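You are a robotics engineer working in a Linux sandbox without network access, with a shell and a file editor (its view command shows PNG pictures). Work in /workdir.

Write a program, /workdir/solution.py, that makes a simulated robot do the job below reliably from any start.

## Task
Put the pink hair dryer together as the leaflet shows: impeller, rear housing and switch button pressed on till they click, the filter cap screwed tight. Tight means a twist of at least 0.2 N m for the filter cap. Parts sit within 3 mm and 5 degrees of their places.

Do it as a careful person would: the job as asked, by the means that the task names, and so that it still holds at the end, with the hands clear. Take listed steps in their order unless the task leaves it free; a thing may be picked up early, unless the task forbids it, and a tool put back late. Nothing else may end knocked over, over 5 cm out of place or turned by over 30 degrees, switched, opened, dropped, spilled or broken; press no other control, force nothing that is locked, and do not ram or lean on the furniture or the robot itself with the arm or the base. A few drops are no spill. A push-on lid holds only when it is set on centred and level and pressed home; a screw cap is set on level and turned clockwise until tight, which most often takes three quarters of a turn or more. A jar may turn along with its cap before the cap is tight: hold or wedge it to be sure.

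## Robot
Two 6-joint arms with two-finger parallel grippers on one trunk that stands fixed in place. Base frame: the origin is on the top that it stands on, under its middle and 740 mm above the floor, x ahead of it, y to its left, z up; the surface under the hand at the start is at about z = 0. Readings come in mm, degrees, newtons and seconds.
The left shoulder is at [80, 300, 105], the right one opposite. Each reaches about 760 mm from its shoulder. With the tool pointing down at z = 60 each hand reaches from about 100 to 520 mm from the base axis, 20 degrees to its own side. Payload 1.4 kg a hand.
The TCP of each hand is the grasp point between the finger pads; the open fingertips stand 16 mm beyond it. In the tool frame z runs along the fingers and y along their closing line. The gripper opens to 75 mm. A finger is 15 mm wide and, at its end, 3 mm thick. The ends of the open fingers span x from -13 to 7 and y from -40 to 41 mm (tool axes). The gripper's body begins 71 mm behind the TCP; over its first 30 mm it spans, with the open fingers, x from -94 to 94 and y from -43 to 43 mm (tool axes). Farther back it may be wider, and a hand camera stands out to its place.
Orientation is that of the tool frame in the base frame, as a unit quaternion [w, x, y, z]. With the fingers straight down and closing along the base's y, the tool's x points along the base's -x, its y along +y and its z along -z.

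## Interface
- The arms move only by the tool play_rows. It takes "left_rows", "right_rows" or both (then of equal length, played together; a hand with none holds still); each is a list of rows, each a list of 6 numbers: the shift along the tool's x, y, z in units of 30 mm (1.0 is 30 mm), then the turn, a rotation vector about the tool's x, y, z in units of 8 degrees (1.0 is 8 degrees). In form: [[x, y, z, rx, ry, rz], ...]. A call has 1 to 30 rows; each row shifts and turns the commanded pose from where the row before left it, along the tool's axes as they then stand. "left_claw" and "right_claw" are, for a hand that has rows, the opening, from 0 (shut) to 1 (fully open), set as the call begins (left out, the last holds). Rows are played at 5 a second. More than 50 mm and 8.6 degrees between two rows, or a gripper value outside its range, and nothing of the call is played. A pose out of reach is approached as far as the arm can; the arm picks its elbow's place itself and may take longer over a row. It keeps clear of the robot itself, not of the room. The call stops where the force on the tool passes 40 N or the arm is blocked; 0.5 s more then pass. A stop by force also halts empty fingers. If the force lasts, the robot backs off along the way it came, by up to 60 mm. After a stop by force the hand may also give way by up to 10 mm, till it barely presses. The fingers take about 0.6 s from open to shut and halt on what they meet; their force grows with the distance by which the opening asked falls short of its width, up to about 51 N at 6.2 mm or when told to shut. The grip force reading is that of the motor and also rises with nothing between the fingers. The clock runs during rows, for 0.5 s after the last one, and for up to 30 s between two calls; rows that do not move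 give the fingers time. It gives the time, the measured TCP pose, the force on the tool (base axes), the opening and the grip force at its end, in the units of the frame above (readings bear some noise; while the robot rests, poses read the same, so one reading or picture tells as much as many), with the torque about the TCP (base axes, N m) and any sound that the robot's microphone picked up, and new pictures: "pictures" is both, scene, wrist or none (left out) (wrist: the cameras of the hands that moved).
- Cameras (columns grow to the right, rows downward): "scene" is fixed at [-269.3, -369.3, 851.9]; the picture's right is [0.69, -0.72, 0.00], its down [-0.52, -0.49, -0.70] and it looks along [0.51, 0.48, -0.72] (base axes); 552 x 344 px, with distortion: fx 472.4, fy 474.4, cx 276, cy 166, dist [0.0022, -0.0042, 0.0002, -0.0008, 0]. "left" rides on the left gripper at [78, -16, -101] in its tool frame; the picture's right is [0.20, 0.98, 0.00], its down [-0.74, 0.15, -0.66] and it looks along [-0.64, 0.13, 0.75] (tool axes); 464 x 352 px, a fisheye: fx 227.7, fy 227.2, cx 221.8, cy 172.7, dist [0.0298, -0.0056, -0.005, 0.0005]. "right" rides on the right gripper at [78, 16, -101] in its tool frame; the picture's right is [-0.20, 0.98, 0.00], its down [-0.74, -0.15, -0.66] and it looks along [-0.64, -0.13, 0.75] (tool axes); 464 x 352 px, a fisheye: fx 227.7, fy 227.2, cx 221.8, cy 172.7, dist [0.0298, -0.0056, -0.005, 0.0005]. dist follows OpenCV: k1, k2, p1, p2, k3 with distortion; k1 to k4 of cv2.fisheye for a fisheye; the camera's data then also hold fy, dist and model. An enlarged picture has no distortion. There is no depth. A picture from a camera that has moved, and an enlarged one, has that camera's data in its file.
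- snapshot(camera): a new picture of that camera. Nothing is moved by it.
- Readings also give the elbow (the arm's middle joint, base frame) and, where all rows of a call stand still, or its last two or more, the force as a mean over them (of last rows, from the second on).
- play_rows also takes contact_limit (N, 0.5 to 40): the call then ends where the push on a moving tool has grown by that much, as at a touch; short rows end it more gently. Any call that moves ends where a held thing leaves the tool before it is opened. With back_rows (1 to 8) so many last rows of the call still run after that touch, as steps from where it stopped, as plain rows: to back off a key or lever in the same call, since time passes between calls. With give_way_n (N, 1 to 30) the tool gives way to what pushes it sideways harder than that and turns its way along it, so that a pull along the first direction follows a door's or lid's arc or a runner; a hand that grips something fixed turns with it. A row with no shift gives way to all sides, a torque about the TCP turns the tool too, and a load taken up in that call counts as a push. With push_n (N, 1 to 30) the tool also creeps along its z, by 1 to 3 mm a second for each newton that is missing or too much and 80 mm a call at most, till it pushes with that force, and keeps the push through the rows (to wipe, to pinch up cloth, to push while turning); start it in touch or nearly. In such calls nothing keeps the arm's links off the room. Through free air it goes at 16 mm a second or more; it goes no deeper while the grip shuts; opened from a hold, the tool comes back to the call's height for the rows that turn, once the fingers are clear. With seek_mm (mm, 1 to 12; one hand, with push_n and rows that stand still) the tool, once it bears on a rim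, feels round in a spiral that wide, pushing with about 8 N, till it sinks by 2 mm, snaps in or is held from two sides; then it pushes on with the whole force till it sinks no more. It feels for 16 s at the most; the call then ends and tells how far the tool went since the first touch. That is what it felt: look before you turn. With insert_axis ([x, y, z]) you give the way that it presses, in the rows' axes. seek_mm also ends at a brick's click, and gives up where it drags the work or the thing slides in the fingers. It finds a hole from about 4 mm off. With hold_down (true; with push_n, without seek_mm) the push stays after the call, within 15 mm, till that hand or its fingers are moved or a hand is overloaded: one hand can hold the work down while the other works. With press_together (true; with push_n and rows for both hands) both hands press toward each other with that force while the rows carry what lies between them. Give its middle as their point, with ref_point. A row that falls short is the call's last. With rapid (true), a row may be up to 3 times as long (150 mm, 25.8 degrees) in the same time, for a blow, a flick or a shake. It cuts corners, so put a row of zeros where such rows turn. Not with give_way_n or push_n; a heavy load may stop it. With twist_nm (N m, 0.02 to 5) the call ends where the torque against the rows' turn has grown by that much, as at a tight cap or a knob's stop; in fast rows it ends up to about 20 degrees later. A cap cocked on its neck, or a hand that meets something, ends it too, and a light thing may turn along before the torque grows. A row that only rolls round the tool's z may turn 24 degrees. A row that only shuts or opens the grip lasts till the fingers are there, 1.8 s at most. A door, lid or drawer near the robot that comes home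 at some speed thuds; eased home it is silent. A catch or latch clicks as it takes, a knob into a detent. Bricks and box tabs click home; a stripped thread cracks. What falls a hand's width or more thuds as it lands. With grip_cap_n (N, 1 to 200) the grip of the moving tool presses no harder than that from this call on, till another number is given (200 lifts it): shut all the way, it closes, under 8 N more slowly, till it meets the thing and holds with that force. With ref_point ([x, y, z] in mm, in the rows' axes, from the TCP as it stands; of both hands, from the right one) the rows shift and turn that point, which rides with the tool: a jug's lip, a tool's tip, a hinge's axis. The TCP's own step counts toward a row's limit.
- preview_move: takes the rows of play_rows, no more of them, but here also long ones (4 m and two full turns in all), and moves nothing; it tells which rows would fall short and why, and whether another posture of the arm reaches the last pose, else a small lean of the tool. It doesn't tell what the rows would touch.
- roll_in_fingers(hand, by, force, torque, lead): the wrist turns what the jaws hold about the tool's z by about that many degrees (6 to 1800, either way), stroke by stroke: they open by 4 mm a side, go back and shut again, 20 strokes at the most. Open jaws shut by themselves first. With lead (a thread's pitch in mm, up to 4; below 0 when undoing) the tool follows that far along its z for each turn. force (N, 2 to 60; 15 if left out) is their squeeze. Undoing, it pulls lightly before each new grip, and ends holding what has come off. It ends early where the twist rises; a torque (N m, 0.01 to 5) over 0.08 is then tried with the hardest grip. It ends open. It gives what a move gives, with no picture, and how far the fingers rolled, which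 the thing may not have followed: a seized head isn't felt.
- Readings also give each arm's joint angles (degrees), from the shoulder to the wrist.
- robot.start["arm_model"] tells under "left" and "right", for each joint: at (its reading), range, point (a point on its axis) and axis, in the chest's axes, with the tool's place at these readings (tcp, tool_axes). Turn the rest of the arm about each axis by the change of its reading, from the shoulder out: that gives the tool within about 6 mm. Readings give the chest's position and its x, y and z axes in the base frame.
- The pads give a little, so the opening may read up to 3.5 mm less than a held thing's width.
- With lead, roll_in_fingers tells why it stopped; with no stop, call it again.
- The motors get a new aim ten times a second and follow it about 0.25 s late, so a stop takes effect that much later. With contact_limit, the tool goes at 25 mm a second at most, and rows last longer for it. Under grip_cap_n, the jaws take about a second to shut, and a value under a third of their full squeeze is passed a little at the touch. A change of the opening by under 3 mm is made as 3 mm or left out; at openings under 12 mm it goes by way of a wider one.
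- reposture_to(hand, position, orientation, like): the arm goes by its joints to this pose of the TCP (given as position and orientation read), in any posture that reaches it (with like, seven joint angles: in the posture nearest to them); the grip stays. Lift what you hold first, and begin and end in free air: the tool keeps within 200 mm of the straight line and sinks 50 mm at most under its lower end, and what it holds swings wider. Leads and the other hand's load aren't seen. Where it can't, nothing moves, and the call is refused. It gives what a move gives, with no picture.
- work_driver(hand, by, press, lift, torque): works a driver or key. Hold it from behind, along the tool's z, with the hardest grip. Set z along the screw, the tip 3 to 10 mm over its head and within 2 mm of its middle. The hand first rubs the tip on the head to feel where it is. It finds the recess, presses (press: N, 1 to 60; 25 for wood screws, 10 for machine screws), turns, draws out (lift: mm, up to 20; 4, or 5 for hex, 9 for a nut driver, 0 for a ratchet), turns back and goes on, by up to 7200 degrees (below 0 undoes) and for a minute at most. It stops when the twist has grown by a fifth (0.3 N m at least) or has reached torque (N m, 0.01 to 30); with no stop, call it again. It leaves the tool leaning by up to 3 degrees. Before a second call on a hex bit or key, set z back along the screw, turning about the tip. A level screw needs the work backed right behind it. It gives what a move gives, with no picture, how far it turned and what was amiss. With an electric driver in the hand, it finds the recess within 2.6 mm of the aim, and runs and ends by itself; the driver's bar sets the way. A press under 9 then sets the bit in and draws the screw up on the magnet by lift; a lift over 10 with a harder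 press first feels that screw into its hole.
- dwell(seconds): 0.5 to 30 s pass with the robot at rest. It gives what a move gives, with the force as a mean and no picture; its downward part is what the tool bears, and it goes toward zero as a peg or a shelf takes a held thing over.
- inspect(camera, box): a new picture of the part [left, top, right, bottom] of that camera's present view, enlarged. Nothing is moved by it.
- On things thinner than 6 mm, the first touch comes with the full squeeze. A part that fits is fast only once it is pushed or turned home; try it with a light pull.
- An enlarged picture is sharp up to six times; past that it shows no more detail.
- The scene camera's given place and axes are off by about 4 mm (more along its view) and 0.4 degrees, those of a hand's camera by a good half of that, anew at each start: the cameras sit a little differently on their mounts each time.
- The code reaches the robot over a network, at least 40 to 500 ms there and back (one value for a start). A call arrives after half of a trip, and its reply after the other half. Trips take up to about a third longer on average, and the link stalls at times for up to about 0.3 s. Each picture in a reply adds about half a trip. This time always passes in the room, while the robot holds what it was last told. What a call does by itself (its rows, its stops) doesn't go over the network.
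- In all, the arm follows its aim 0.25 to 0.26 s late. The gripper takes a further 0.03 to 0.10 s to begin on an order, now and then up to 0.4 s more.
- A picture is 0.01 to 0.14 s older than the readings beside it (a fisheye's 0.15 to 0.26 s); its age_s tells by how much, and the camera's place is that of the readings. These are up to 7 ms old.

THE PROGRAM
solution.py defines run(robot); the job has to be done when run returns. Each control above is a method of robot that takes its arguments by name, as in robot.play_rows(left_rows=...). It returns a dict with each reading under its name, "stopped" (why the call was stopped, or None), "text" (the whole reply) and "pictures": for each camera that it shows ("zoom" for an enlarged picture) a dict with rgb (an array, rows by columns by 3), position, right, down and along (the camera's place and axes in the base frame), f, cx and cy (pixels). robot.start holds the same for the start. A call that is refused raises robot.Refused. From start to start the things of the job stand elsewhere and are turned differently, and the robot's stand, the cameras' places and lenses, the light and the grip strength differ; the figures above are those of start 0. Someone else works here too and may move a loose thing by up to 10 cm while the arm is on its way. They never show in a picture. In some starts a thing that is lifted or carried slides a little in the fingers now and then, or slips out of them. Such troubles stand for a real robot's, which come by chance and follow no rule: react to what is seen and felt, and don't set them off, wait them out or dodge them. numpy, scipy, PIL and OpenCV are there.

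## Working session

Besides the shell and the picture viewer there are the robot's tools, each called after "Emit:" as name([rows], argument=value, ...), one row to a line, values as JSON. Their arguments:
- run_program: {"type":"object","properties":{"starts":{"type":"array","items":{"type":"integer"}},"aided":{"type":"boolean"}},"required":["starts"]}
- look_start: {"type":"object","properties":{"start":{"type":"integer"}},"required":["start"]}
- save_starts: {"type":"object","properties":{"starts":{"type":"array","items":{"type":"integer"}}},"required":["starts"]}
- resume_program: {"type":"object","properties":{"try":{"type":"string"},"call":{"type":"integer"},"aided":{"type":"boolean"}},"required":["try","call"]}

Start 0 reads:
time_s: 0.0
left_position: [397.6, 292.9, 113.4]
left_orientation: [-0.005, -0.004, 1.0, -0.007]
left_force: [0.3, -0.8, 0.0]
left_wrist_torque: [0.03, -0.01, -0.01]
left_width: 75.0
left_finger_force: 0.0
left_joint angles: [0.6, 25.1, 0.0, 76.6, 78.9, 89.2, 1.1]
left_elbow: [192.0, 298.9, 343.8]
right_position: [397.0, -293.9, 121.4]
right_orientation: [-0.011, 0.003, 1.0, 0.005]
right_force: [0.2, 0.7, -0.6]
right_wrist_torque: [-0.02, -0.01, 0.0]
right_width: 75.0
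right_finger_force: 0.2
right_joint angles: [0.6, 25.8, 0.0, 73.8, 81.7, 89.3, 0.9]
right_elbow: [195.1, -299.0, 343.0]
chest position: [0.0, -0.0, 105.0]
chest axes: [[1.0, 0.0, 0.0], [0.0, 1.0, 0.0], [0.0, 0.0, 1.0]]
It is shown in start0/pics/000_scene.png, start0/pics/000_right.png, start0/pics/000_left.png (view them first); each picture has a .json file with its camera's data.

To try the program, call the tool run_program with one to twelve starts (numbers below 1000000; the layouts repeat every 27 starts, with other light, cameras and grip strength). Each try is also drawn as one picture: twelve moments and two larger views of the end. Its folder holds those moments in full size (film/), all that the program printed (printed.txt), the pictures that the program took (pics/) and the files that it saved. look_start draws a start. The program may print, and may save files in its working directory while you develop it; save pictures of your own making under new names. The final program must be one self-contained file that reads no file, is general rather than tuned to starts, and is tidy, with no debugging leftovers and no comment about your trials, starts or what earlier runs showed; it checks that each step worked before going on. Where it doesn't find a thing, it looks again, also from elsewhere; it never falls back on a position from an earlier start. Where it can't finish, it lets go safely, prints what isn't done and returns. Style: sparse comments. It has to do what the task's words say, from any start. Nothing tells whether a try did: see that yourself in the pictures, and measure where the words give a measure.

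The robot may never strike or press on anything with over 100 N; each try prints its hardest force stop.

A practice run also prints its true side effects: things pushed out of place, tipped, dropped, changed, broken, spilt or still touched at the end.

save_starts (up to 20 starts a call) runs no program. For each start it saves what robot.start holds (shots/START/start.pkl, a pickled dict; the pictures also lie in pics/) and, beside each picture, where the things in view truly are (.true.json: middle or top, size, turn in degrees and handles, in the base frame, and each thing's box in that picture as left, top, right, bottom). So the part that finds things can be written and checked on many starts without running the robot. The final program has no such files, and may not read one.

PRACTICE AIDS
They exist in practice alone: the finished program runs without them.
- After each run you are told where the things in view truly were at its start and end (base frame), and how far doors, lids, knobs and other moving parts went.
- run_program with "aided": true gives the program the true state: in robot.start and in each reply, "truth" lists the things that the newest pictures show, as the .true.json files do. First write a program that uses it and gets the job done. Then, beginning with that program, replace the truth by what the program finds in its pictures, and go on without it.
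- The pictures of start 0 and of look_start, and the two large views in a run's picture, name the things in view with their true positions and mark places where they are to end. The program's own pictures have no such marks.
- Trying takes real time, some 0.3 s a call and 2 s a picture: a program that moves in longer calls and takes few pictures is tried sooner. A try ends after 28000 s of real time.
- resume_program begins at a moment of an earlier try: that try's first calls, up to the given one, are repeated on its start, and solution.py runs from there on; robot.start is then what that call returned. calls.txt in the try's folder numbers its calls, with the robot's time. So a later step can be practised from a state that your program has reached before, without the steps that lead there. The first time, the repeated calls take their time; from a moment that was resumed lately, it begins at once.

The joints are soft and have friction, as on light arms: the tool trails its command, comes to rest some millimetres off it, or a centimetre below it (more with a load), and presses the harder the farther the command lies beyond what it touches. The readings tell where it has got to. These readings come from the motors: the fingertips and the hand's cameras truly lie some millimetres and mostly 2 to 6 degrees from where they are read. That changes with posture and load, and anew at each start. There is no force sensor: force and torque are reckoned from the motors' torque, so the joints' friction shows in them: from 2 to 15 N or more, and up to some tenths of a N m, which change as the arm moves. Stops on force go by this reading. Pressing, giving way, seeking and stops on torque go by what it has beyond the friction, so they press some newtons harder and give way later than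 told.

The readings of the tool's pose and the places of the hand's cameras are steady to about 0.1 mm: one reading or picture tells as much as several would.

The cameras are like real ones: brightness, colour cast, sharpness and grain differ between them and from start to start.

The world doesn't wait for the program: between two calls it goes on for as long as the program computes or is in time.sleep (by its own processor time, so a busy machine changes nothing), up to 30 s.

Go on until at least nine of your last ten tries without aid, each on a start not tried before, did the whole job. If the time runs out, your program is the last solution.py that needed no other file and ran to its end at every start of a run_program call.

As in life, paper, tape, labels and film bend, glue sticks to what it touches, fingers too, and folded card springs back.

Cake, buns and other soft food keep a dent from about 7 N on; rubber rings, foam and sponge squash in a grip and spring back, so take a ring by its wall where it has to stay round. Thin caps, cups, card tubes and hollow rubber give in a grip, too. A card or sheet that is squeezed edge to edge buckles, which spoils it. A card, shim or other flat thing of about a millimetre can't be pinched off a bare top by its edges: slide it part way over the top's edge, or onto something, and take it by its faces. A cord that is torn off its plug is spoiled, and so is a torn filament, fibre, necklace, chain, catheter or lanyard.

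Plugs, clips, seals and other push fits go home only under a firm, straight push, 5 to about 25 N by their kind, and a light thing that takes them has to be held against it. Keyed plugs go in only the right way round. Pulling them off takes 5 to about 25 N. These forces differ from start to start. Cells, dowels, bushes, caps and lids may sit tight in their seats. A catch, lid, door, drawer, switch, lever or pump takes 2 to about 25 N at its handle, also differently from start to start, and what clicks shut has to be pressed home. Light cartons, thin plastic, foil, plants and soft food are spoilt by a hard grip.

```bash
cd /workdir; ls -laR . | head -50; cat start0/pics/*.json; nproc; free -g; python3 -c "import sys, numpy, scipy, cv2, PIL; print(sys.version, numpy.__version__, scipy.__version__, cv2.__version__, PIL.__version__)"; pip list 2>/dev/null
```

```text
.:
total 16
drwxr-xr-x  4 agent agent 4096 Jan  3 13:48 .
drwxr-xr-x 22 root  root  4096 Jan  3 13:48 ..
drwxr-xr-x  2 agent agent 4096 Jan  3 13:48 pics
drwxr-xr-x  3 agent agent 4096 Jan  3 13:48 start0

./pics:
total 8
drwxr-xr-x 2 agent agent 4096 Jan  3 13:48 .
drwxr-xr-x 4 agent agent 4096 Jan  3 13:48 ..

./start0:
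total 12
drwxr-xr-x 3 agent agent 4096 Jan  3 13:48 .
drwxr-xr-x 4 agent agent 4096 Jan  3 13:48 ..
drwxr-xr-x 2 agent agent 4096 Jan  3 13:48 pics

./start0/pics:
total 728
drwxr-xr-x 2 agent agent   4096 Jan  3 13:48 .
drwxr-xr-x 3 agent agent   4096 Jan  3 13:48 ..
-rw-r--r-- 1 agent agent    269 Jan  1  1970 000_left.json
-rw-r--r-- 1 agent agent 222031 Jan  1  1970 000_left.png
-rw-r--r-- 1 agent agent    271 Jan  1  1970 000_right.json
-rw-r--r-- 1 agent agent 207322 Jan  1  1970 000_right.png
-rw-r--r-- 1 agent agent    276 Jan  1  1970 000_scene.json
-rw-r--r-- 1 agent agent 286872 Jan  1  1970 000_scene.png
{"position": [319.6, 278.3, 216.3], "right": [-0.2112, 0.9773, -0.0126], "down": [0.744, 0.1691, 0.6465], "along": [0.634, 0.127, -0.7628], "f": 227.7, "cx": 221.8, "cy": 172.7, "fy": 227.2, "dist": [0.0298, -0.0056, -0.005, 0.0005], "model": "fisheye", "age_s": 0.172}{"position": [321.0, -277.7, 224.6], "right": [0.2087, 0.978, 0.0052], "down": [0.7528, -0.164, 0.6374], "along": [0.6242, -0.1291, -0.7705], "f": 227.7, "cx": 221.8, "cy": 172.7, "fy": 227.2, "dist": [0.0298, -0.0056, -0.005, 0.0005], "model": "fisheye", "age_s": 0.214}{"position": [-269.3, -369.3, 851.9], "right": [0.6896, -0.7242, 0.0], "down": [-0.5185, -0.4937, -0.6982], "along": [0.5057, 0.4815, -0.7159], "f": 472.4, "cx": 276.0, "cy": 166.0, "fy": 474.4, "dist": [0.0022, -0.0042, 0.0002, -0.0008, 0], "model": "radial", "age_s": 0.039}2
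               total        used        free      shared  buff/cache   available
Mem:               3           0           3           0           0           3
Swap:              0           0           0
3.13.15 (main, Aug  5 2026, 12:25:43) [GCC 15.3.0] 2.3.5 1.16.1 4.12.0 12.3.0
```

View /workdir/start0/pics/000_scene.png

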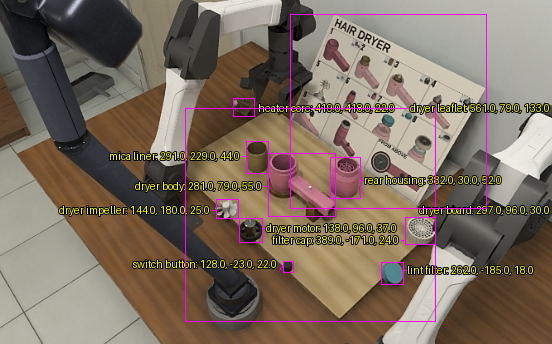

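View /workdir/start0/pics/000_right.png

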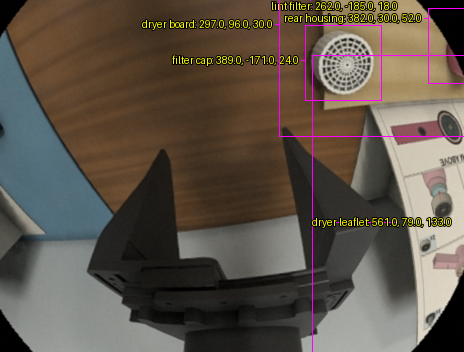

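View /workdir/start0/pics/000_left.png

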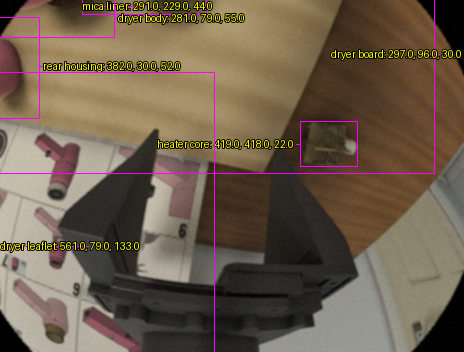

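Emit:
save_starts(starts=[0,1,2,3,4,5,6,7,8,9,10,11,12,13])

```text
shots/0: start.pkl, pics/000_scene.true.json, pics/000_right.true.json, pics/000_left.true.json
shots/1: start.pkl, pics/000_scene.true.json, pics/000_right.true.json, pics/000_left.true.json
shots/2: start.pkl, pics/000_scene.true.json, pics/000_right.true.json, pics/000_left.true.json
shots/3: start.pkl, pics/000_scene.true.json, pics/000_right.true.json, pics/000_left.true.json
shots/4: start.pkl, pics/000_scene.true.json, pics/000_right.true.json, pics/000_left.true.json
shots/5: start.pkl, pics/000_scene.true.json, pics/000_right.true.json, pics/000_left.true.json
shots/6: start.pkl, pics/000_scene.true.json, pics/000_right.true.json, pics/000_left.true.json
shots/7: start.pkl, pics/000_scene.true.json, pics/000_right.true.json, pics/000_left.true.json
shots/8: start.pkl, pics/000_scene.true.json, pics/000_right.true.json, pics/000_left.true.json
shots/9: start.pkl, pics/000_scene.true.json, pics/000_right.true.json, pics/000_left.true.json
shots/10: start.pkl, pics/000_scene.true.json, pics/000_right.true.json, pics/000_left.true.json
shots/11: start.pkl, pics/000_scene.true.json, pics/000_right.true.json, pics/000_left.true.json
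shots/12: start.pkl, pics/000_scene.true.json, pics/000_right.true.json, pics/000_left.true.json
shots/13: start.pkl, pics/000_scene.true.json, pics/000_right.true.json, pics/000_left.true.json
```

```bash
cd /workdir; ls -R shots/0; cat shots/0/pics/000_scene.true.json; echo; python3 -c "
import pickle
d=pickle.load(open('shots/0/start.pkl','rb'))
for k,v in d.items():
    if k=='pictures':
        for c,p in v.items():
            print(c,{a:(b.shape if hasattr(b,'shape') and a=='rgb' else b) for a,b in p.items()})
    else: print(k,repr(v))
"
```

```text
shots/0:
pics
start.pkl

shots/0/pics:
000_left.json
000_left.png
000_left.true.json
000_right.json
000_right.png
000_right.true.json
000_scene.json
000_scene.png
000_scene.true.json
{"time_s": 0.0, "things": [{"name": "mica liner", "centre": [291.0, 229.0, 44.0], "size": [51.0, 51.0, 60.0], "yaw": -167.0, "tilt": 0, "foot_top_z": [14.0, 74.0], "box": [246, 141, 268, 173]}, {"name": "heater core", "centre": [419.0, 418.0, 22.0], "size": [44.0, 44.0, 57.0], "yaw": 8.0, "tilt": 90, "foot_top_z": [-6.0, 49.0], "box": [233, 98, 254, 116]}, {"name": "dryer motor", "centre": [138.0, 96.0, 37.0], "size": [51.0, 51.0, 46.0], "yaw": 136.0, "tilt": 0, "foot_top_z": [14.0, 60.0], "box": [239, 218, 262, 242]}, {"name": "lint filter", "centre": [262.0, -185.0, 18.0], "size": [42.0, 42.0, 16.0], "yaw": -46.0, "tilt": 36, "foot_top_z": [-6.0, 42.0], "box": [381, 262, 403, 284]}, {"name": "dryer impeller", "centre": [144.0, 180.0, 25.0], "size": [50.0, 49.0, 22.0], "yaw": 166.0, "tilt": 0, "foot_top_z": [14.0, 36.0], "box": [216, 199, 238, 218]}, {"name": "rear housing", "centre": [382.0, 30.0, 52.0], "size": [69.0, 69.0, 76.0], "yaw": 85.0, "tilt": 0, "foot_top_z": [14.0, 90.0], "box": [330, 157, 360, 198]}, {"name": "filter cap",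 "centre": [389.0, -171.0, 24.0], "size": [60.0, 60.0, 20.0], "yaw": 158.0, "tilt": 0, "foot_top_z": [14.0, 34.0], "box": [405, 217, 435, 244]}, {"name": "switch button", "centre": [128.0, -23.0, 22.0], "size": [18.0, 18.0, 16.0], "yaw": 6.0, "tilt": 0, "foot_top_z": [14.0, 30.0], "box": [283, 261, 293, 272]}, {"name": "dryer body", "centre": [281.0, 79.0, 55.0], "size": [184.0, 69.0, 82.0], "yaw": -94.0, "tilt": 0, "foot_top_z": [14.0, 96.0], "box": [268, 153, 335, 216]}, {"name": "dryer board", "centre": [297.0, 96.0, 30.0], "size": [550.0, 330.0, 60.0], "yaw": -94.0, "tilt": 0, "foot_top_z": [0.0, 60.0], "box": [185, 108, 435, 321]}, {"name": "dryer leaflet", "centre": [561.0, 79.0, 133.0], "size": [420.0, 193.0, 265.0], "yaw": -94.0, "tilt": 0, "foot_top_z": [0.0, 265.0], "box": [290, 14, 486, 208]}]}
stopped None
text 'time_s: 0.0\nleft_position: [397.6, 292.9, 113.4]\nleft_orientation: [-0.005, -0.004, 1.0, -0.007]\nleft_force: [0.3, -0.8, 0.0]\nleft_wrist_torque: [0.03, -0.01, -0.01]\nleft_width: 75.0\nleft_finger_force: 0.0\nleft_joint angles: [0.6, 25.1, 0.0, 76.6, 78.9, 89.2, 1.1]\nleft_elbow: [192.0, 298.9, 343.8]\nright_position: [397.0, -293.9, 121.4]\nright_orientation: [-0.011, 0.003, 1.0, 0.005]\nright_force: [0.2, 0.7, -0.6]\nright_wrist_torque: [-0.02, -0.01, 0.0]\nright_width: 75.0\nright_finger_force: 0.2\nright_joint angles: [0.6, 25.8, 0.0, 73.8, 81.7, 89.3, 0.9]\nright_elbow: [195.1, -299.0, 343.0]\nchest position: [0.0, -0.0, 105.0]\nchest axes: [[1.0, 0.0, 0.0], [0.0, 1.0, 0.0], [0.0, 0.0, 1.0]]'
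time_s 0.0
left_position [397.6, 292.9, 113.4]
left_orientation [-0.005, -0.004, 1.0, -0.007]
left_force [0.3, -0.8, 0.0]
left_wrist_torque [0.03, -0.01, -0.01]
left_width 75.0
left_finger_force 0.0
left_joint angles [0.6, 25.1, 0.0, 76.6, 78.9, 89.2, 1.1]
left_elbow [192.0, 298.9, 343.8]
right_position [397.0, -293.9, 121.4]
right_orientation [-0.011, 0.003, 1.0, 0.005]
right_force [0.2, 0.7, -0.6]
right_wrist_torque [-0.02, -0.01, 0.0]
right_width 75.0
right_finger_force 0.2
right_joint angles [0.6, 25.8, 0.0, 73.8, 81.7, 89.3, 0.9]
right_elbow [195.1, -299.0, 343.0]
chest position [0.0, -0.0, 105.0]
chest axes [[1.0, 0.0, 0.0], [0.0, 1.0, 0.0], [0.0, 0.0, 1.0]]
scene {'position': array([-269.3, -369.3,  851.9]), 'right': array([ 0.6896, -0.7242,  0.    ]), 'down': array([-0.5185, -0.4937, -0.6982]), 'along': array([ 0.5057,  0.4815, -0.7159]), 'f': 472.4, 'cx': 276.0, 'cy': 166.0, 'fy': 474.4, 'dist': array([ 0.0022, -0.0042,  0.0002, -0.0008,  0.    ]), 'model': 'radial', 'age_s': 0.039, 'rgb': (344, 552, 3)}
right {'position': array([ 321. , -277.7,  224.6]), 'right': array([0.2087, 0.978 , 0.0052]), 'down': array([ 0.7528, -0.164 ,  0.6374]), 'along': array([ 0.6242, -0.1291, -0.7705]), 'f': 227.7, 'cx': 221.8, 'cy': 172.7, 'fy': 227.2, 'dist': array([ 0.0298, -0.0056, -0.005 ,  0.0005]), 'model': 'fisheye', 'age_s': 0.214, 'rgb': (352, 464, 3)}
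left {'position': array([319.6, 278.3, 216.3]), 'right': array([-0.2112,  0.9773, -0.0126]), 'down': array([0.744 , 0.1691, 0.6465]), 'along': array([ 0.634 ,  0.127 , -0.7628]), 'f': 227.7, 'cx': 221.8, 'cy': 172.7, 'fy': 227.2, 'dist': array([ 0.0298, -0.0056, -0.005 ,  0.0005]), 'model': 'fisheye', 'age_s': 0.172, 'rgb': (352, 464, 3)}
arm_model {'left': {'at': [0.6, 25.05, 0.0, 76.63, 78.86, 89.16, 1.11], 'range': [[-148.0, 173.0], [-88.0, 118.0], [0.0, 0.0], [2.0, 175.0], [-88.0, 88.0], [2.0, 178.0], [-118.0, 118.0]], 'point': [[60.0, 300.0, -40.9], [80.0, 299.8, 0.0], [80.0, 299.8, 0.0], [191.8, 298.6, 239.2], [443.8, 296.0, 248.4], [482.6, 295.6, 174.0], [442.8, 295.5, 139.1]], 'axis': [[0.0, 0.0, -1.0], [0.0104, 0.9999, 0.0], [0.0, 0.0, 0.0], [0.0104, 0.9999, 0.0], [0.0104, 0.9999, 0.0], [0.9999, -0.0104, -0.0094], [0.0096, 0.0146, 0.9998]], 'slides': [False, False, False, False, False, False, False], 'tcp': [397.5, 293.2, 8.5], 'tool_axes': [[-0.9999, -0.0089, 0.0097], [-0.0091, 0.9999, -0.0145], [-0.0096, -0.0146, -0.9998]]}, 'right': {'at': [0.59, 25.82, 0.0, 73.82, 81.67, 89.34, 0.88], 'range': [[-148.0, 173.0], [-88.0, 118.0], [0.0, 0.0], [2.0, 175.0], [-88.0, 88.0], [2.0, 178.0], [-118.0, 118.0]], 'point': [[60.0, -300.0, -40.9], [80.0, -299.8, 0.0], [80.0, -299.8, 0.0], [195.0, -298.6, 237.7], [446.5, -296.0, 255.8], [484.3, -295.6, 181.0], [444.0, -295.7, 146.6]], 'axis': [[0.0, 0.0, 1.0], [-0.0103, 0.9999, 0.0], [0.0, 0.0, 0.0], [-0.0103, 0.9999, 0.0], [-0.0103, 0.9999, 0.0], [-0.9997, -0.0103, 0.0228], [-0.0229, 0.0112, -0.9997]], 'slides': [False, False, False, False, False, False, False], 'tcp': [397.1, -294.0, 16.6], 'tool_axes': [[-0.9997, 0.0052, 0.0229], [0.0054, 0.9999, 0.0111], [-0.0229, 0.0112, -0.9997]]}}
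```

```bash
cd /workdir; mkdir -p view; cat > mont.py <<'E'
import sys
from PIL import Image, ImageDraw
def mont(files,out,cols=2,scale=1.0,labels=None):
    ims=[Image.open(f).convert('RGB') if isinstance(f,str) else f for f in files]
    ims=[i.resize((int(i.width*scale),int(i.height*scale)),Image.LANCZOS) for i in ims]
    w=max(i.width for i in ims);h=max(i.height for i in ims)
    rows=(len(ims)+cols-1)//cols
    M=Image.new('RGB',(w*cols,h*rows))
    d=ImageDraw.Draw(M)
    for k,i in enumerate(ims):
        M.paste(i,((k%cols)*w,(k//cols)*h))
        t=labels[k] if labels else (files[k][-28:] if isinstance(files[k],str) else '')
        d.text(((k%cols)*w+2,(k//cols)*h+2),t,fill=(255,255,0))
    M.save(out)
if __name__=='__main__':
    mont(sys.argv[4:],sys.argv[1],int(sys.argv[2]),float(sys.argv[3]))
E
python3 mont.py view/a.png 3 1 shots/{0,1,2,3,4,5,6,7,8,9,10,11}/pics/000_scene.png
python3 - <<'E'
import json
for s in range(14):
    d=json.load(open(f'shots/{s}/pics/000_scene.true.json'))
    print(s)
    for t in sorted(d['things'],key=lambda t:t['name']): print('   ',t['name'],t['centre'],t['size'],t['yaw'],t['tilt'],t['foot_top_z'])
E
```

```text
0
    dryer board [297.0, 96.0, 30.0] [550.0, 330.0, 60.0] -94.0 0 [0.0, 60.0]
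    dryer body [281.0, 79.0, 55.0] [184.0, 69.0, 82.0] -94.0 0 [14.0, 96.0]
    dryer impeller [144.0, 180.0, 25.0] [50.0, 49.0, 22.0] 166.0 0 [14.0, 36.0]
    dryer leaflet [561.0, 79.0, 133.0] [420.0, 193.0, 265.0] -94.0 0 [0.0, 265.0]
    dryer motor [138.0, 96.0, 37.0] [51.0, 51.0, 46.0] 136.0 0 [14.0, 60.0]
    filter cap [389.0, -171.0, 24.0] [60.0, 60.0, 20.0] 158.0 0 [14.0, 34.0]
    heater core [419.0, 418.0, 22.0] [44.0, 44.0, 57.0] 8.0 90 [-6.0, 49.0]
    lint filter [262.0, -185.0, 18.0] [42.0, 42.0, 16.0] -46.0 36 [-6.0, 42.0]
    mica liner [291.0, 229.0, 44.0] [51.0, 51.0, 60.0] -167.0 0 [14.0, 74.0]
    rear housing [382.0, 30.0, 52.0] [69.0, 69.0, 76.0] 85.0 0 [14.0, 90.0]
    switch button [128.0, -23.0, 22.0] [18.0, 18.0, 16.0] 6.0 0 [14.0, 30.0]
1
    dryer board [353.0, -163.0, 30.0] [550.0, 330.0, 60.0] -40.0 0 [0.0, 60.0]
    dryer body [357.0, -186.0, 55.0] [184.0, 69.0, 82.0] -40.0 0 [14.0, 96.0]
    dryer impeller [110.0, -127.0, 25.0] [50.0, 49.0, 22.0] 19.0 0 [14.0, 36.0]
    dryer leaflet [521.0, 41.0, 133.0] [420.0, 193.0, 265.0] -40.0 0 [0.0, 265.0]
    dryer motor [205.0, 25.0, 37.0] [51.0, 51.0, 46.0] -149.0 0 [14.0, 60.0]
    filter cap [597.0, -342.0, 17.0] [60.0, 60.0, 20.0] 52.0 15 [0.0, 34.0]
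    heater core [205.0, -219.0, 43.0] [44.0, 44.0, 57.0] 158.0 0 [14.0, 71.0]
    lint filter [578.0, -235.0, 22.0] [42.0, 42.0, 16.0] 27.0 0 [14.0, 30.0]
    mica liner [311.0, 15.0, 44.0] [51.0, 51.0, 60.0] 127.0 0 [14.0, 74.0]
    rear housing [498.0, -172.0, 52.0] [69.0, 69.0, 76.0] 154.0 0 [14.0, 90.0]
    switch button [302.0, -63.0, 22.0] [18.0, 18.0, 16.0] 172.0 0 [14.0, 30.0]
2
    dryer board [405.0, 130.0, 30.0] [550.0, 330.0, 60.0] -132.0 0 [0.0, 60.0]
    dryer body [382.0, 127.0, 55.0] [184.0, 69.0, 82.0] -132.0 0 [14.0, 96.0]
    dryer impeller [262.0, 127.0, 25.0] [50.0, 49.0, 22.0] 47.0 0 [14.0, 36.0]
    dryer leaflet [603.0, -45.0, 133.0] [420.0, 193.0, 265.0] -132.0 0 [0.0, 265.0]
    dryer motor [506.0, 277.0, 37.0] [51.0, 51.0, 46.0] 149.0 0 [14.0, 60.0]
    filter cap [203.0, -36.0, 24.0] [60.0, 60.0, 20.0] 1.0 0 [14.0, 34.0]
    heater core [322.0, 203.0, 43.0] [44.0, 44.0, 57.0] -126.0 0 [14.0, 71.0]
    lint filter [516.0, 152.0, 22.0] [42.0, 42.0, 16.0] 81.0 0 [14.0, 30.0]
    mica liner [479.0, 403.0, 44.0] [51.0, 51.0, 60.0] 140.0 0 [14.0, 74.0]
    rear housing [337.0, -103.0, 52.0] [69.0, 69.0, 76.0] -131.0 0 [14.0, 90.0]
    switch button [375.0, 285.0, 22.0] [18.0, 18.0, 16.0] -117.0 0 [14.0, 30.0]
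3
    dryer board [396.0, 96.0, 30.0] [550.0, 330.0, 60.0] 1.0 0 [0.0, 60.0]
    dryer body [414.0, 81.0, 55.0] [184.0, 69.0, 82.0] 1.0 0 [14.0, 96.0]
    dryer impeller [272.0, -81.0, 21.0] [50.0, 49.0, 22.0] -23.0 35 [-7.0, 49.0]
    dryer leaflet [390.0, 360.0, 133.0] [420.0, 193.0, 265.0] 1.0 0 [0.0, 265.0]
    dryer motor [168.0, -21.0, 37.0] [51.0, 51.0, 46.0] 27.0 0 [14.0, 60.0]
    filter cap [670.0, 113.0, 24.0] [60.0, 60.0, 20.0] 30.0 0 [14.0, 34.0]
    heater core [179.0, 95.0, 43.0] [44.0, 44.0, 57.0] 103.0 0 [14.0, 71.0]
    lint filter [482.0, 178.0, 22.0] [42.0, 42.0, 16.0] 87.0 0 [14.0, 30.0]
    mica liner [246.0, 149.0, 44.0] [51.0, 51.0, 60.0] 84.0 0 [14.0, 74.0]
    rear housing [345.0, 199.0, 52.0] [69.0, 69.0, 76.0] 71.0 0 [14.0, 90.0]
    switch button [367.0, -111.0, 8.0] [18.0, 18.0, 16.0] 33.0 180 [0.0, 16.0]
4
    dryer board [389.0, -106.0, 30.0] [550.0, 330.0, 60.0] -38.0 0 [0.0, 60.0]
    dryer body [394.0, -129.0, 55.0] [184.0, 69.0, 82.0] -38.0 0 [14.0, 96.0]
    dryer impeller [177.0, -85.0, 25.0] [50.0, 49.0, 22.0] 134.0 0 [14.0, 36.0]
    dryer leaflet [542.0, 114.0, 133.0] [420.0, 193.0, 265.0] -38.0 0 [0.0, 265.0]
    dryer motor [278.0, -42.0, 37.0] [51.0, 51.0, 46.0] 2.0 0 [14.0, 60.0]
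    filter cap [585.0, -138.0, 24.0] [60.0, 60.0, 20.0] 129.0 0 [14.0, 34.0]
    heater core [268.0, -159.0, 43.0] [44.0, 44.0, 57.0] 164.0 0 [14.0, 71.0]
    lint filter [650.0, -205.0, 22.0] [42.0, 42.0, 16.0] 34.0 0 [14.0, 30.0]
    mica liner [87.0, 40.0, 25.0] [51.0, 51.0, 60.0] 55.0 90 [-11.0, 61.0]
    rear housing [480.0, -49.0, 52.0] [69.0, 69.0, 76.0] 92.0 0 [14.0, 90.0]
    switch button [308.0, -197.0, 22.0] [18.0, 18.0, 16.0] -155.0 0 [14.0, 30.0]
5
    dryer board [349.0, 164.0, 30.0] [550.0, 330.0, 60.0] -133.0 0 [0.0, 60.0]
    dryer body [326.0, 161.0, 55.0] [184.0, 69.0, 82.0] -133.0 0 [14.0, 96.0]
    dryer impeller [539.0, 376.0, 20.0] [50.0, 49.0, 22.0] 131.0 37 [-5.0, 46.0]
    dryer leaflet [550.0, -14.0, 133.0] [420.0, 193.0, 265.0] -132.0 0 [0.0, 265.0]
    dryer motor [518.0, 266.0, 37.0] [51.0, 51.0, 46.0] -31.0 0 [14.0, 60.0]
    filter cap [204.0, -75.0, 24.0] [60.0, 60.0, 20.0] 53.0 0 [14.0, 34.0]
    heater core [424.0, 268.0, 43.0] [44.0, 44.0, 57.0] -65.0 0 [14.0, 71.0]
    lint filter [414.0, 134.0, 22.0] [42.0, 42.0, 16.0] 64.0 0 [14.0, 30.0]
    mica liner [633.0, 270.0, 44.0] [51.0, 51.0, 60.0] 36.0 0 [14.0, 74.0]
    rear housing [131.0, -37.0, 47.0] [69.0, 69.0, 76.0] 45.0 19 [0.0, 95.0]
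    switch button [142.0, 92.0, 22.0] [18.0, 18.0, 16.0] 128.0 0 [14.0, 30.0]
6
    dryer board [370.0, 133.0, 30.0] [550.0, 330.0, 60.0] -139.0 0 [0.0, 60.0]
    dryer body [347.0, 133.0, 55.0] [184.0, 69.0, 82.0] -139.0 0 [14.0, 96.0]
    dryer impeller [682.0, 204.0, 22.0] [50.0, 49.0, 22.0] -77.0 39 [-8.0, 52.0]
    dryer leaflet [543.0, -68.0, 133.0] [420.0, 193.0, 265.0] -139.0 0 [0.0, 265.0]
    dryer motor [469.0, 197.0, 37.0] [51.0, 51.0, 46.0] 121.0 0 [14.0, 60.0]
    filter cap [127.0, -24.0, 20.0] [60.0, 60.0, 20.0] 108.0 22 [-4.0, 44.0]
    heater core [479.0, 364.0, 43.0] [44.0, 44.0, 57.0] -22.0 0 [14.0, 71.0]
    lint filter [262.0, -134.0, 22.0] [42.0, 42.0, 16.0] -162.0 0 [14.0, 30.0]
    mica liner [248.0, 205.0, 44.0] [51.0, 51.0, 60.0] 76.0 0 [14.0, 74.0]
    rear housing [344.0, -33.0, 52.0] [69.0, 69.0, 76.0] -28.0 0 [14.0, 90.0]
    switch button [354.0, 295.0, 22.0] [18.0, 18.0, 16.0] -172.0 0 [14.0, 30.0]
7
    dryer board [360.0, -163.0, 30.0] [550.0, 330.0, 60.0] -39.0 0 [0.0, 60.0]
    dryer body [364.0, -186.0, 55.0] [184.0, 69.0, 82.0] -39.0 0 [14.0, 96.0]
    dryer impeller [336.0, -281.0, 25.0] [50.0, 49.0, 22.0] -71.0 0 [14.0, 36.0]
    dryer leaflet [518.0, 51.0, 133.0] [420.0, 193.0, 265.0] -39.0 0 [0.0, 265.0]
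    dryer motor [103.0, -99.0, 37.0] [51.0, 51.0, 46.0] 54.0 0 [14.0, 60.0]
    filter cap [544.0, -223.0, 24.0] [60.0, 60.0, 20.0] -155.0 0 [14.0, 34.0]
    heater core [89.0, 29.0, 21.0] [44.0, 44.0, 57.0] 59.0 90 [-9.0, 52.0]
    lint filter [341.0, -43.0, 22.0] [42.0, 42.0, 16.0] 6.0 0 [14.0, 30.0]
    mica liner [152.0, -201.0, 44.0] [51.0, 51.0, 60.0] -139.0 0 [14.0, 74.0]
    rear housing [477.0, -130.0, 52.0] [69.0, 69.0, 76.0] -39.0 0 [14.0, 90.0]
    switch button [251.0, -125.0, 22.0] [18.0, 18.0, 16.0] 110.0 0 [14.0, 30.0]
8
    dryer board [372.0, -141.0, 30.0] [550.0, 330.0, 60.0] -41.0 0 [0.0, 60.0]
    dryer body [375.0, -164.0, 55.0] [184.0, 69.0, 82.0] -41.0 0 [14.0, 96.0]
    dryer impeller [163.0, -175.0, 25.0] [50.0, 49.0, 22.0] 177.0 0 [14.0, 36.0]
    dryer leaflet [546.0, 58.0, 133.0] [420.0, 193.0, 265.0] -41.0 0 [0.0, 265.0]
    dryer motor [317.0, -335.0, 31.0] [51.0, 51.0, 46.0] 116.0 26 [-4.0, 67.0]
    filter cap [595.0, -244.0, 24.0] [60.0, 60.0, 20.0] 77.0 0 [14.0, 34.0]
    heater core [324.0, -220.0, 43.0] [44.0, 44.0, 57.0] -142.0 0 [14.0, 71.0]
    lint filter [360.0, -27.0, 22.0] [42.0, 42.0, 16.0] -145.0 0 [14.0, 30.0]
    mica liner [295.0, 87.0, 44.0] [51.0, 51.0, 60.0] -156.0 0 [14.0, 74.0]
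    rear housing [452.0, -89.0, 52.0] [69.0, 69.0, 76.0] -15.0 0 [14.0, 90.0]
    switch button [247.0, -108.0, 22.0] [18.0, 18.0, 16.0] 52.0 0 [14.0, 30.0]
9
    dryer board [423.0, -98.0, 30.0] [550.0, 330.0, 60.0] -41.0 0 [0.0, 60.0]
    dryer body [426.0, -121.0, 55.0] [184.0, 69.0, 82.0] -41.0 0 [14.0, 96.0]
    dryer impeller [399.0, -223.0, 25.0] [50.0, 49.0, 22.0] 54.0 0 [14.0, 36.0]
    dryer leaflet [595.0, 102.0, 133.0] [420.0, 193.0, 265.0] -41.0 0 [0.0, 265.0]
    dryer motor [237.0, -20.0, 37.0] [51.0, 51.0, 46.0] -124.0 0 [14.0, 60.0]
    filter cap [629.0, -127.0, 24.0] [60.0, 60.0, 20.0] -28.0 0 [14.0, 34.0]
    heater core [150.0, -11.0, 43.0] [44.0, 44.0, 57.0] 49.0 0 [14.0, 71.0]
    lint filter [670.0, -205.0, 22.0] [42.0, 42.0, 16.0] 33.0 0 [14.0, 30.0]
    mica liner [323.0, -168.0, 44.0] [51.0, 51.0, 60.0] -70.0 0 [14.0, 74.0]
    rear housing [476.0, -40.0, 52.0] [69.0, 69.0, 76.0] 77.0 0 [14.0, 90.0]
    switch button [310.0, -75.0, 22.0] [18.0, 18.0, 16.0] 110.0 0 [14.0, 30.0]
10
    dryer board [398.0, 97.0, 30.0] [550.0, 330.0, 60.0] 2.0 0 [0.0, 60.0]
    dryer body [416.0, 83.0, 55.0] [184.0, 69.0, 82.0] 2.0 0 [14.0, 96.0]
    dryer impeller [286.0, 172.0, 25.0] [50.0, 49.0, 22.0] 149.0 0 [14.0, 36.0]
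    dryer leaflet [388.0, 362.0, 133.0] [420.0, 193.0, 265.0] 2.0 0 [0.0, 265.0]
    dryer motor [269.0, 73.0, 37.0] [51.0, 51.0, 46.0] 74.0 0 [14.0, 60.0]
    filter cap [571.0, 71.0, 24.0] [60.0, 60.0, 20.0] -123.0 0 [14.0, 34.0]
    heater core [131.0, 158.0, 43.0] [44.0, 44.0, 57.0] -98.0 0 [14.0, 71.0]
    lint filter [680.0, 203.0, 17.0] [42.0, 42.0, 16.0] 126.0 30 [-5.0, 39.0]
    mica liner [173.0, 33.0, 44.0] [51.0, 51.0, 60.0] -47.0 0 [14.0, 74.0]
    rear housing [485.0, 200.0, 52.0] [69.0, 69.0, 76.0] -47.0 0 [14.0, 90.0]
    switch button [433.0, -32.0, 22.0] [18.0, 18.0, 16.0] 3.0 0 [14.0, 30.0]
11
    dryer board [352.0, 148.0, 30.0] [550.0, 330.0, 60.0] -133.0 0 [0.0, 60.0]
    dryer body [329.0, 145.0, 55.0] [184.0, 69.0, 82.0] -133.0 0 [14.0, 96.0]
    dryer impeller [481.0, 361.0, 25.0] [50.0, 49.0, 22.0] 108.0 0 [14.0, 36.0]
    dryer leaflet [549.0, -35.0, 133.0] [420.0, 193.0, 265.0] -132.0 0 [0.0, 265.0]
    dryer motor [316.0, 258.0, 37.0] [51.0, 51.0, 46.0] 21.0 0 [14.0, 60.0]
    filter cap [179.0, 16.0, 24.0] [60.0, 60.0, 20.0] 168.0 0 [14.0, 34.0]
    heater core [407.0, 418.0, 43.0] [44.0, 44.0, 57.0] -125.0 0 [14.0, 71.0]
    lint filter [198.0, -100.0, 17.0] [42.0, 42.0, 16.0] 101.0 29 [-5.0, 38.0]
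    mica liner [696.0, 226.0, 26.0] [51.0, 51.0, 60.0] -99.0 90 [-10.0, 62.0]
    rear housing [455.0, 116.0, 52.0] [69.0, 69.0, 76.0] -128.0 0 [14.0, 90.0]
    switch button [433.0, 244.0, 22.0] [18.0, 18.0, 16.0] 130.0 0 [14.0, 30.0]
12
    dryer board [384.0, -118.0, 30.0] [550.0, 330.0, 60.0] -39.0 0 [0.0, 60.0]
    dryer body [388.0, -140.0, 55.0] [184.0, 69.0, 82.0] -39.0 0 [14.0, 96.0]
    dryer impeller [259.0, 11.0, 25.0] [50.0, 49.0, 22.0] -165.0 0 [14.0, 36.0]
    dryer leaflet [551.0, 88.0, 133.0] [420.0, 193.0, 265.0] -39.0 0 [0.0, 265.0]
    dryer motor [170.0, 40.0, 37.0] [51.0, 51.0, 46.0] 142.0 0 [14.0, 60.0]
    filter cap [494.0, -233.0, 24.0] [60.0, 60.0, 20.0] 63.0 0 [14.0, 34.0]
    heater core [147.0, -27.0, 43.0] [44.0, 44.0, 57.0] 57.0 0 [14.0, 71.0]
    lint filter [590.0, -173.0, 22.0] [42.0, 42.0, 16.0] -29.0 0 [14.0, 30.0]
    mica liner [356.0, 66.0, 44.0] [51.0, 51.0, 60.0] -142.0 0 [14.0, 74.0]
    rear housing [501.0, -84.0, 52.0] [69.0, 69.0, 76.0] -39.0 0 [14.0, 90.0]
    switch button [236.0, -61.0, 22.0] [18.0, 18.0, 16.0] -71.0 0 [14.0, 30.0]
13
    dryer board [401.0, 103.0, 30.0] [550.0, 330.0, 60.0] -128.0 0 [0.0, 60.0]
    dryer body [378.0, 99.0, 55.0] [184.0, 69.0, 82.0] -128.0 0 [14.0, 96.0]
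    dryer impeller [426.0, 366.0, 25.0] [50.0, 49.0, 22.0] -110.0 0 [14.0, 36.0]
    dryer leaflet [613.0, -60.0, 133.0] [420.0, 193.0, 265.0] -127.0 0 [0.0, 265.0]
    dryer motor [351.0, 266.0, 37.0] [51.0, 51.0, 46.0] 135.0 0 [14.0, 60.0]
    filter cap [265.0, -129.0, 24.0] [60.0, 60.0, 20.0] -153.0 0 [14.0, 34.0]
    heater core [496.0, 325.0, 43.0] [44.0, 44.0, 57.0] -43.0 0 [14.0, 71.0]
    lint filter [327.0, -71.0, 22.0] [42.0, 42.0, 16.0] -162.0 0 [14.0, 30.0]
    mica liner [608.0, 281.0, 44.0] [51.0, 51.0, 60.0] 100.0 0 [14.0, 74.0]
    rear housing [460.0, 12.0, 52.0] [69.0, 69.0, 76.0] -131.0 0 [14.0, 90.0]
    switch button [491.0, 260.0, 22.0] [18.0, 18.0, 16.0] -141.0 0 [14.0, 30.0]
```

View /workdir/view/a.png

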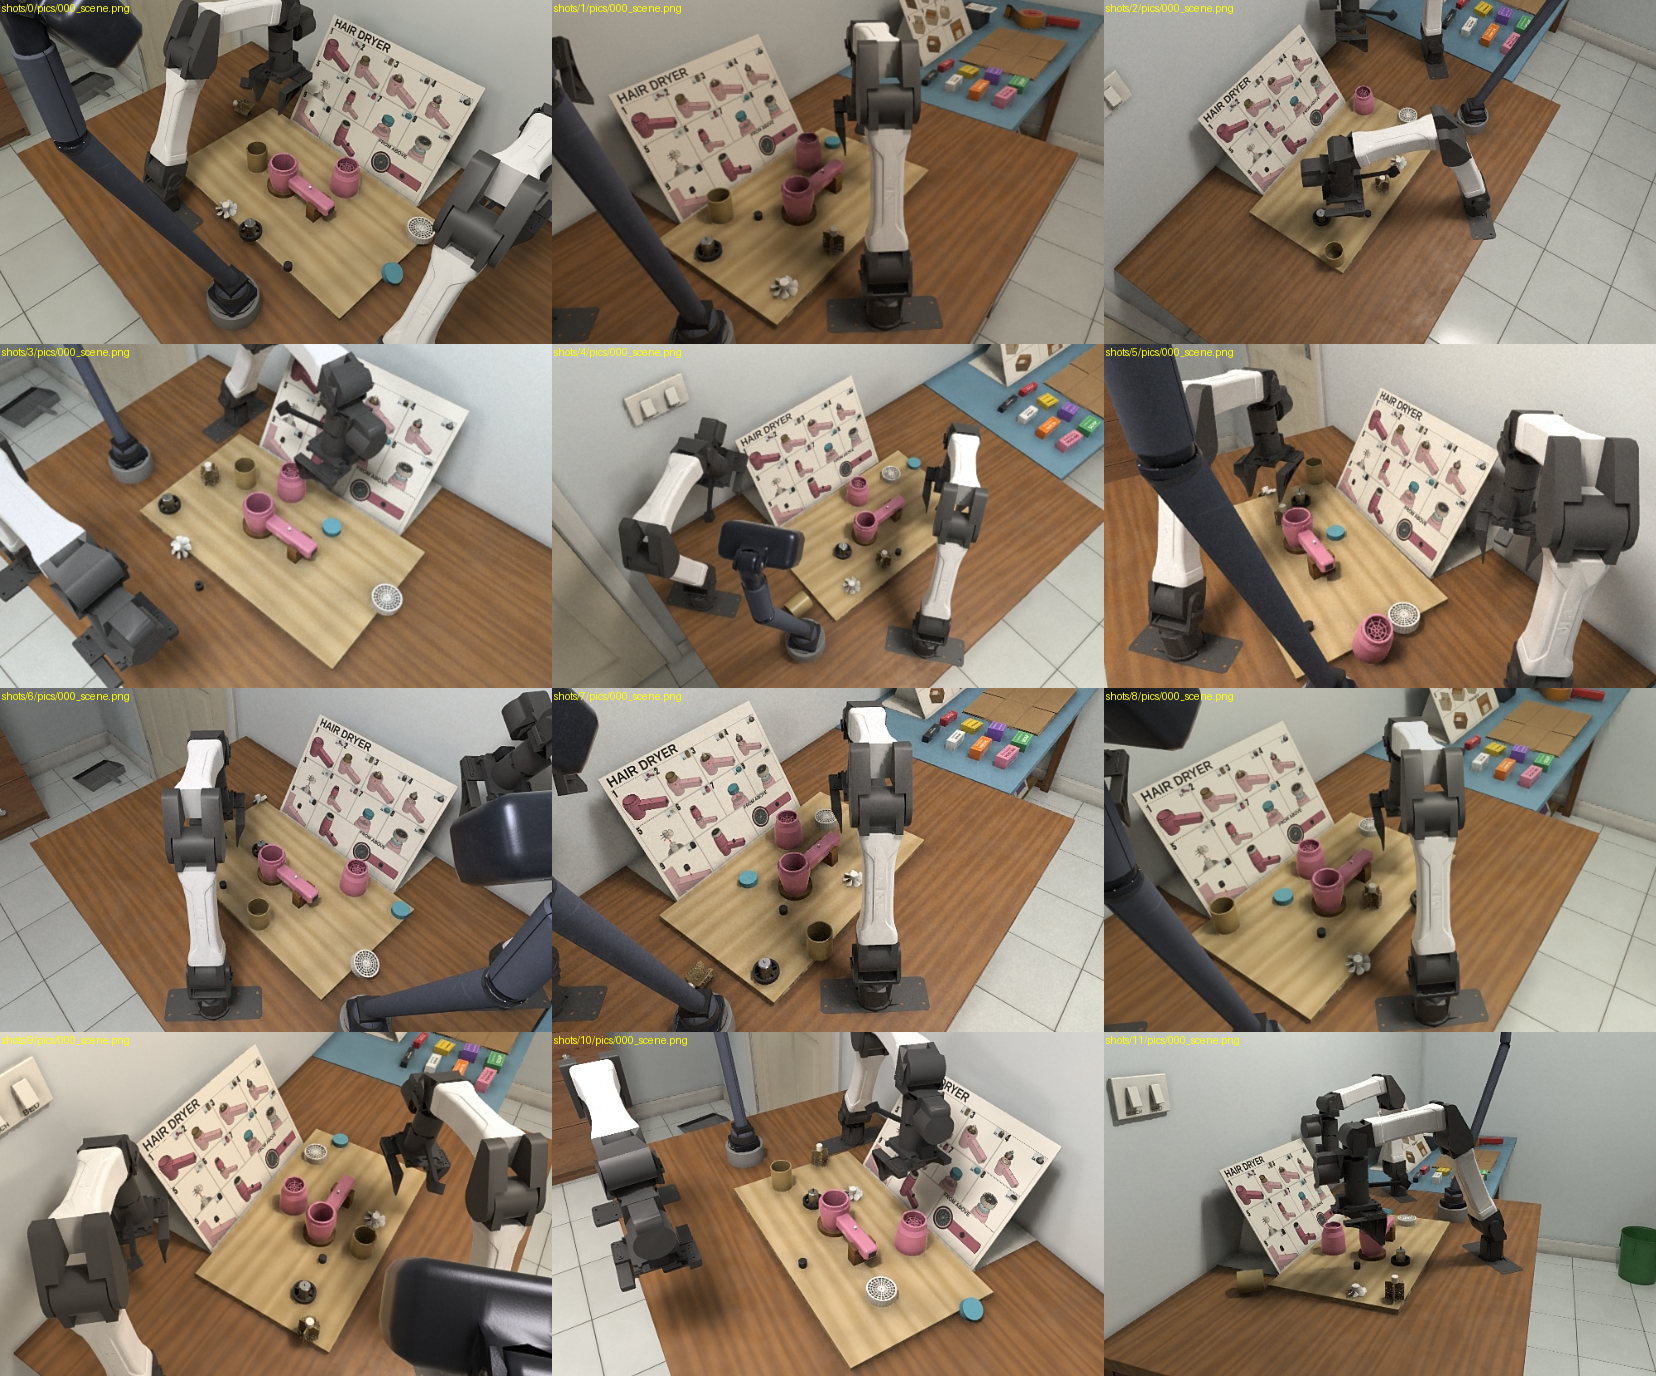

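```bash
cd /workdir; cat > solution.py <<'E'
import numpy as np
def run(robot):
    tr={t['name']:t for t in robot.start['truth']} if isinstance(robot.start['truth'],list) else robot.start['truth']
    print(robot.start['truth'])
    print([a for a in dir(robot) if not a.startswith('_')])
    r=robot.inspect(camera='scene',box=[290,14,490,210])
    print(r['text']); print({k:v for k,v in r['pictures']['zoom'].items() if k!='rgb'}, r['pictures']['zoom']['rgb'].shape)
    for b in ([300,15,400,115],[380,40,490,150],[290,80,390,180],[360,110,470,210],[240,135,365,225],[205,190,305,280],[370,205,450,290]):
        r=robot.inspect(camera='scene',box=b)
        print(r['pictures']['zoom']['rgb'].shape,r['pictures']['zoom']['f'],r['time_s'] if 'time_s' in r else None)
E
```

```text
(no output)
```

Emit:
run_program(starts=[0], aided=true)

```text
start 0: the program ran to its end; ended at 1 s after 8 calls; force stops 0; side effects: none; picture: runs/002_start0/film.png
truly, at the start (base frame, mm): mica liner middle [291.0, 229.0, 44.0], turned -167.0 degrees; heater core middle [419.0, 418.0, 22.0], turned 8.0 degrees; dryer motor middle [138.0, 96.0, 37.0], turned 136.0 degrees; lint filter middle [262.0, -185.0, 18.0], turned -46.0 degrees; dryer impeller middle [144.0, 180.0, 25.0], turned 166.0 degrees; rear housing middle [382.0, 30.0, 52.0], turned 85.0 degrees; filter cap middle [389.0, -171.0, 24.0], turned 158.0 degrees; switch button middle [128.0, -23.0, 22.0], turned 6.0 degrees; dryer body middle [281.0, 79.0, 55.0], turned -94.0 degrees; dryer board middle [297.0, 96.0, 30.0], turned -94.0 degrees; dryer leaflet middle [561.0, 79.0, 133.0], turned -94.0 degrees
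truly, at the end (base frame, mm): mica liner middle [291.0, 229.0, 44.0], turned -167.0 degrees; heater core middle [419.0, 418.0, 22.0], turned 8.0 degrees; dryer motor middle [138.0, 96.0, 37.0], turned 136.0 degrees; lint filter middle [262.0, -185.0, 18.0], turned -46.0 degrees; dryer impeller middle [144.0, 180.0, 25.0], turned 166.0 degrees; rear housing middle [382.0, 30.0, 52.0], turned 85.0 degrees; filter cap middle [389.0, -171.0, 24.0], turned 158.0 degrees; switch button middle [128.0, -23.0, 22.0], turned 6.0 degrees; dryer body middle [281.0, 79.0, 55.0], turned -94.0 degrees; dryer board middle [297.0, 96.0, 30.0], turned -94.0 degrees; dryer leaflet middle [561.0, 79.0, 133.0], turned -94.0 degrees
[{'name': 'mica liner', 'centre': [291.0, 229.0, 44.0], 'size': [51.0, 51.0, 60.0], 'yaw': -167.0, 'tilt': 0, 'foot_top_z': [14.0, 74.0]}, {'name': 'heater core', 'centre': [419.0, 418.0, 22.0], 'size': [44.0, 44.0, 57.0], 'yaw': 8.0, 'tilt': 90, 'foot_top_z': [-6.0, 49.0]}, {'name': 'dryer motor', 'centre': [138.0, 96.0, 37.0], 'size': [51.0, 51.0, 46.0], 'yaw': 136.0, 'tilt': 0, 'foot_top_z': [14.0, 60.0]}, {'name': 'lint filter', 'centre': [262.0, -185.0, 18.0], 'size': [42.0, 42.0, 16.0], 'yaw': -46.0, 'tilt': 36, 'foot_top_z': [-6.0, 42.0]}, {'name': 'dryer impeller', 'centre': [144.0, 180.0, 25.0], 'size': [50.0, 49.0, 22.0], 'yaw': 166.0, 'tilt': 0, 'foot_top_z': [14.0, 36.0]}, {'name': 'rear housing', 'centre': [382.0, 30.0, 52.0], 'size': [69.0, 69.0, 76.0], 'yaw': 85.0, 'tilt': 0, 'foot_top_z': [14.0, 90.0]}, {'name': 'filter cap', 'centre': [389.0, -171.0, 24.0], 'size': [60.0, 60.0, 20.0], 'yaw': 158.0, 'tilt': 0, 'foot_top_z': [14.0, 34.0]}, {'name': 'switch button', 'centre': [128.0, -23.0, 22.0], 'size': [18.0, 18.0, 16.0], 'yaw': 6.0, 'tilt':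 0, 'foot_top_z': [14.0, 30.0]}, {'name': 'dryer body', 'centre': [281.0, 79.0, 55.0], 'size': [184.0, 69.0, 82.0], 'yaw': -94.0, 'tilt': 0, 'foot_top_z': [14.0, 96.0]}, {'name': 'dryer board', 'centre': [297.0, 96.0, 30.0], 'size': [550.0, 330.0, 60.0], 'yaw': -94.0, 'tilt': 0, 'foot_top_z': [0.0, 60.0]}, {'name': 'dryer leaflet', 'centre': [561.0, 79.0, 133.0], 'size': [420.0, 193.0, 265.0], 'yaw': -94.0, 'tilt': 0, 'foot_top_z': [0.0, 265.0]}]
['Refused', 'start']
1.77 times; it has an f, cx and cy of its own
{'position': array([-269.3, -369.3,  851.9]), 'right': array([ 0.6896, -0.7242,  0.    ]), 'down': array([-0.5185, -0.4937, -0.6982]), 'along': array([ 0.5057,  0.4815, -0.7159]), 'f': 838.4, 'cx': 73.4, 'cy': 268.8, 'age_s': 0.043} (347, 552, 3)
(347, 552, 3) 1642.7 None
(347, 552, 3) 1493.9 None
(347, 552, 3) 1644.0 None
(347, 552, 3) 1644.0 None
(347, 552, 3) 1826.3 None
(347, 552, 3) 1827.9 None
(347, 552, 3) 1933.4 None
```

```bash
cd /workdir; ls runs/002_start0 runs/002_start0/pics; cat runs/002_start0/calls.txt | head; python3 mont.py view/a.png 3 1 runs/002_start0/pics/*zoom*.png
```

```text
runs/002_start0:
calls.txt
film
film.png
pics
printed.txt
solution.py

runs/002_start0/pics:
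000_left.json
000_left.png
000_right.json
000_right.png
000_scene.json
000_scene.png
001_zoom.json
001_zoom.png
002_zoom.json
002_zoom.png
003_zoom.json
003_zoom.png
004_zoom.json
004_zoom.png
005_zoom.json
005_zoom.png
006_zoom.json
006_zoom.png
007_zoom.json
007_zoom.png
008_zoom.json
008_zoom.png
1 0.1 s inspect
2 0.2 s inspect
3 0.3 s inspect
4 0.5 s inspect
5 0.6 s inspect
6 0.8 s inspect
7 0.9 s inspect
8 1.0 s inspect
```

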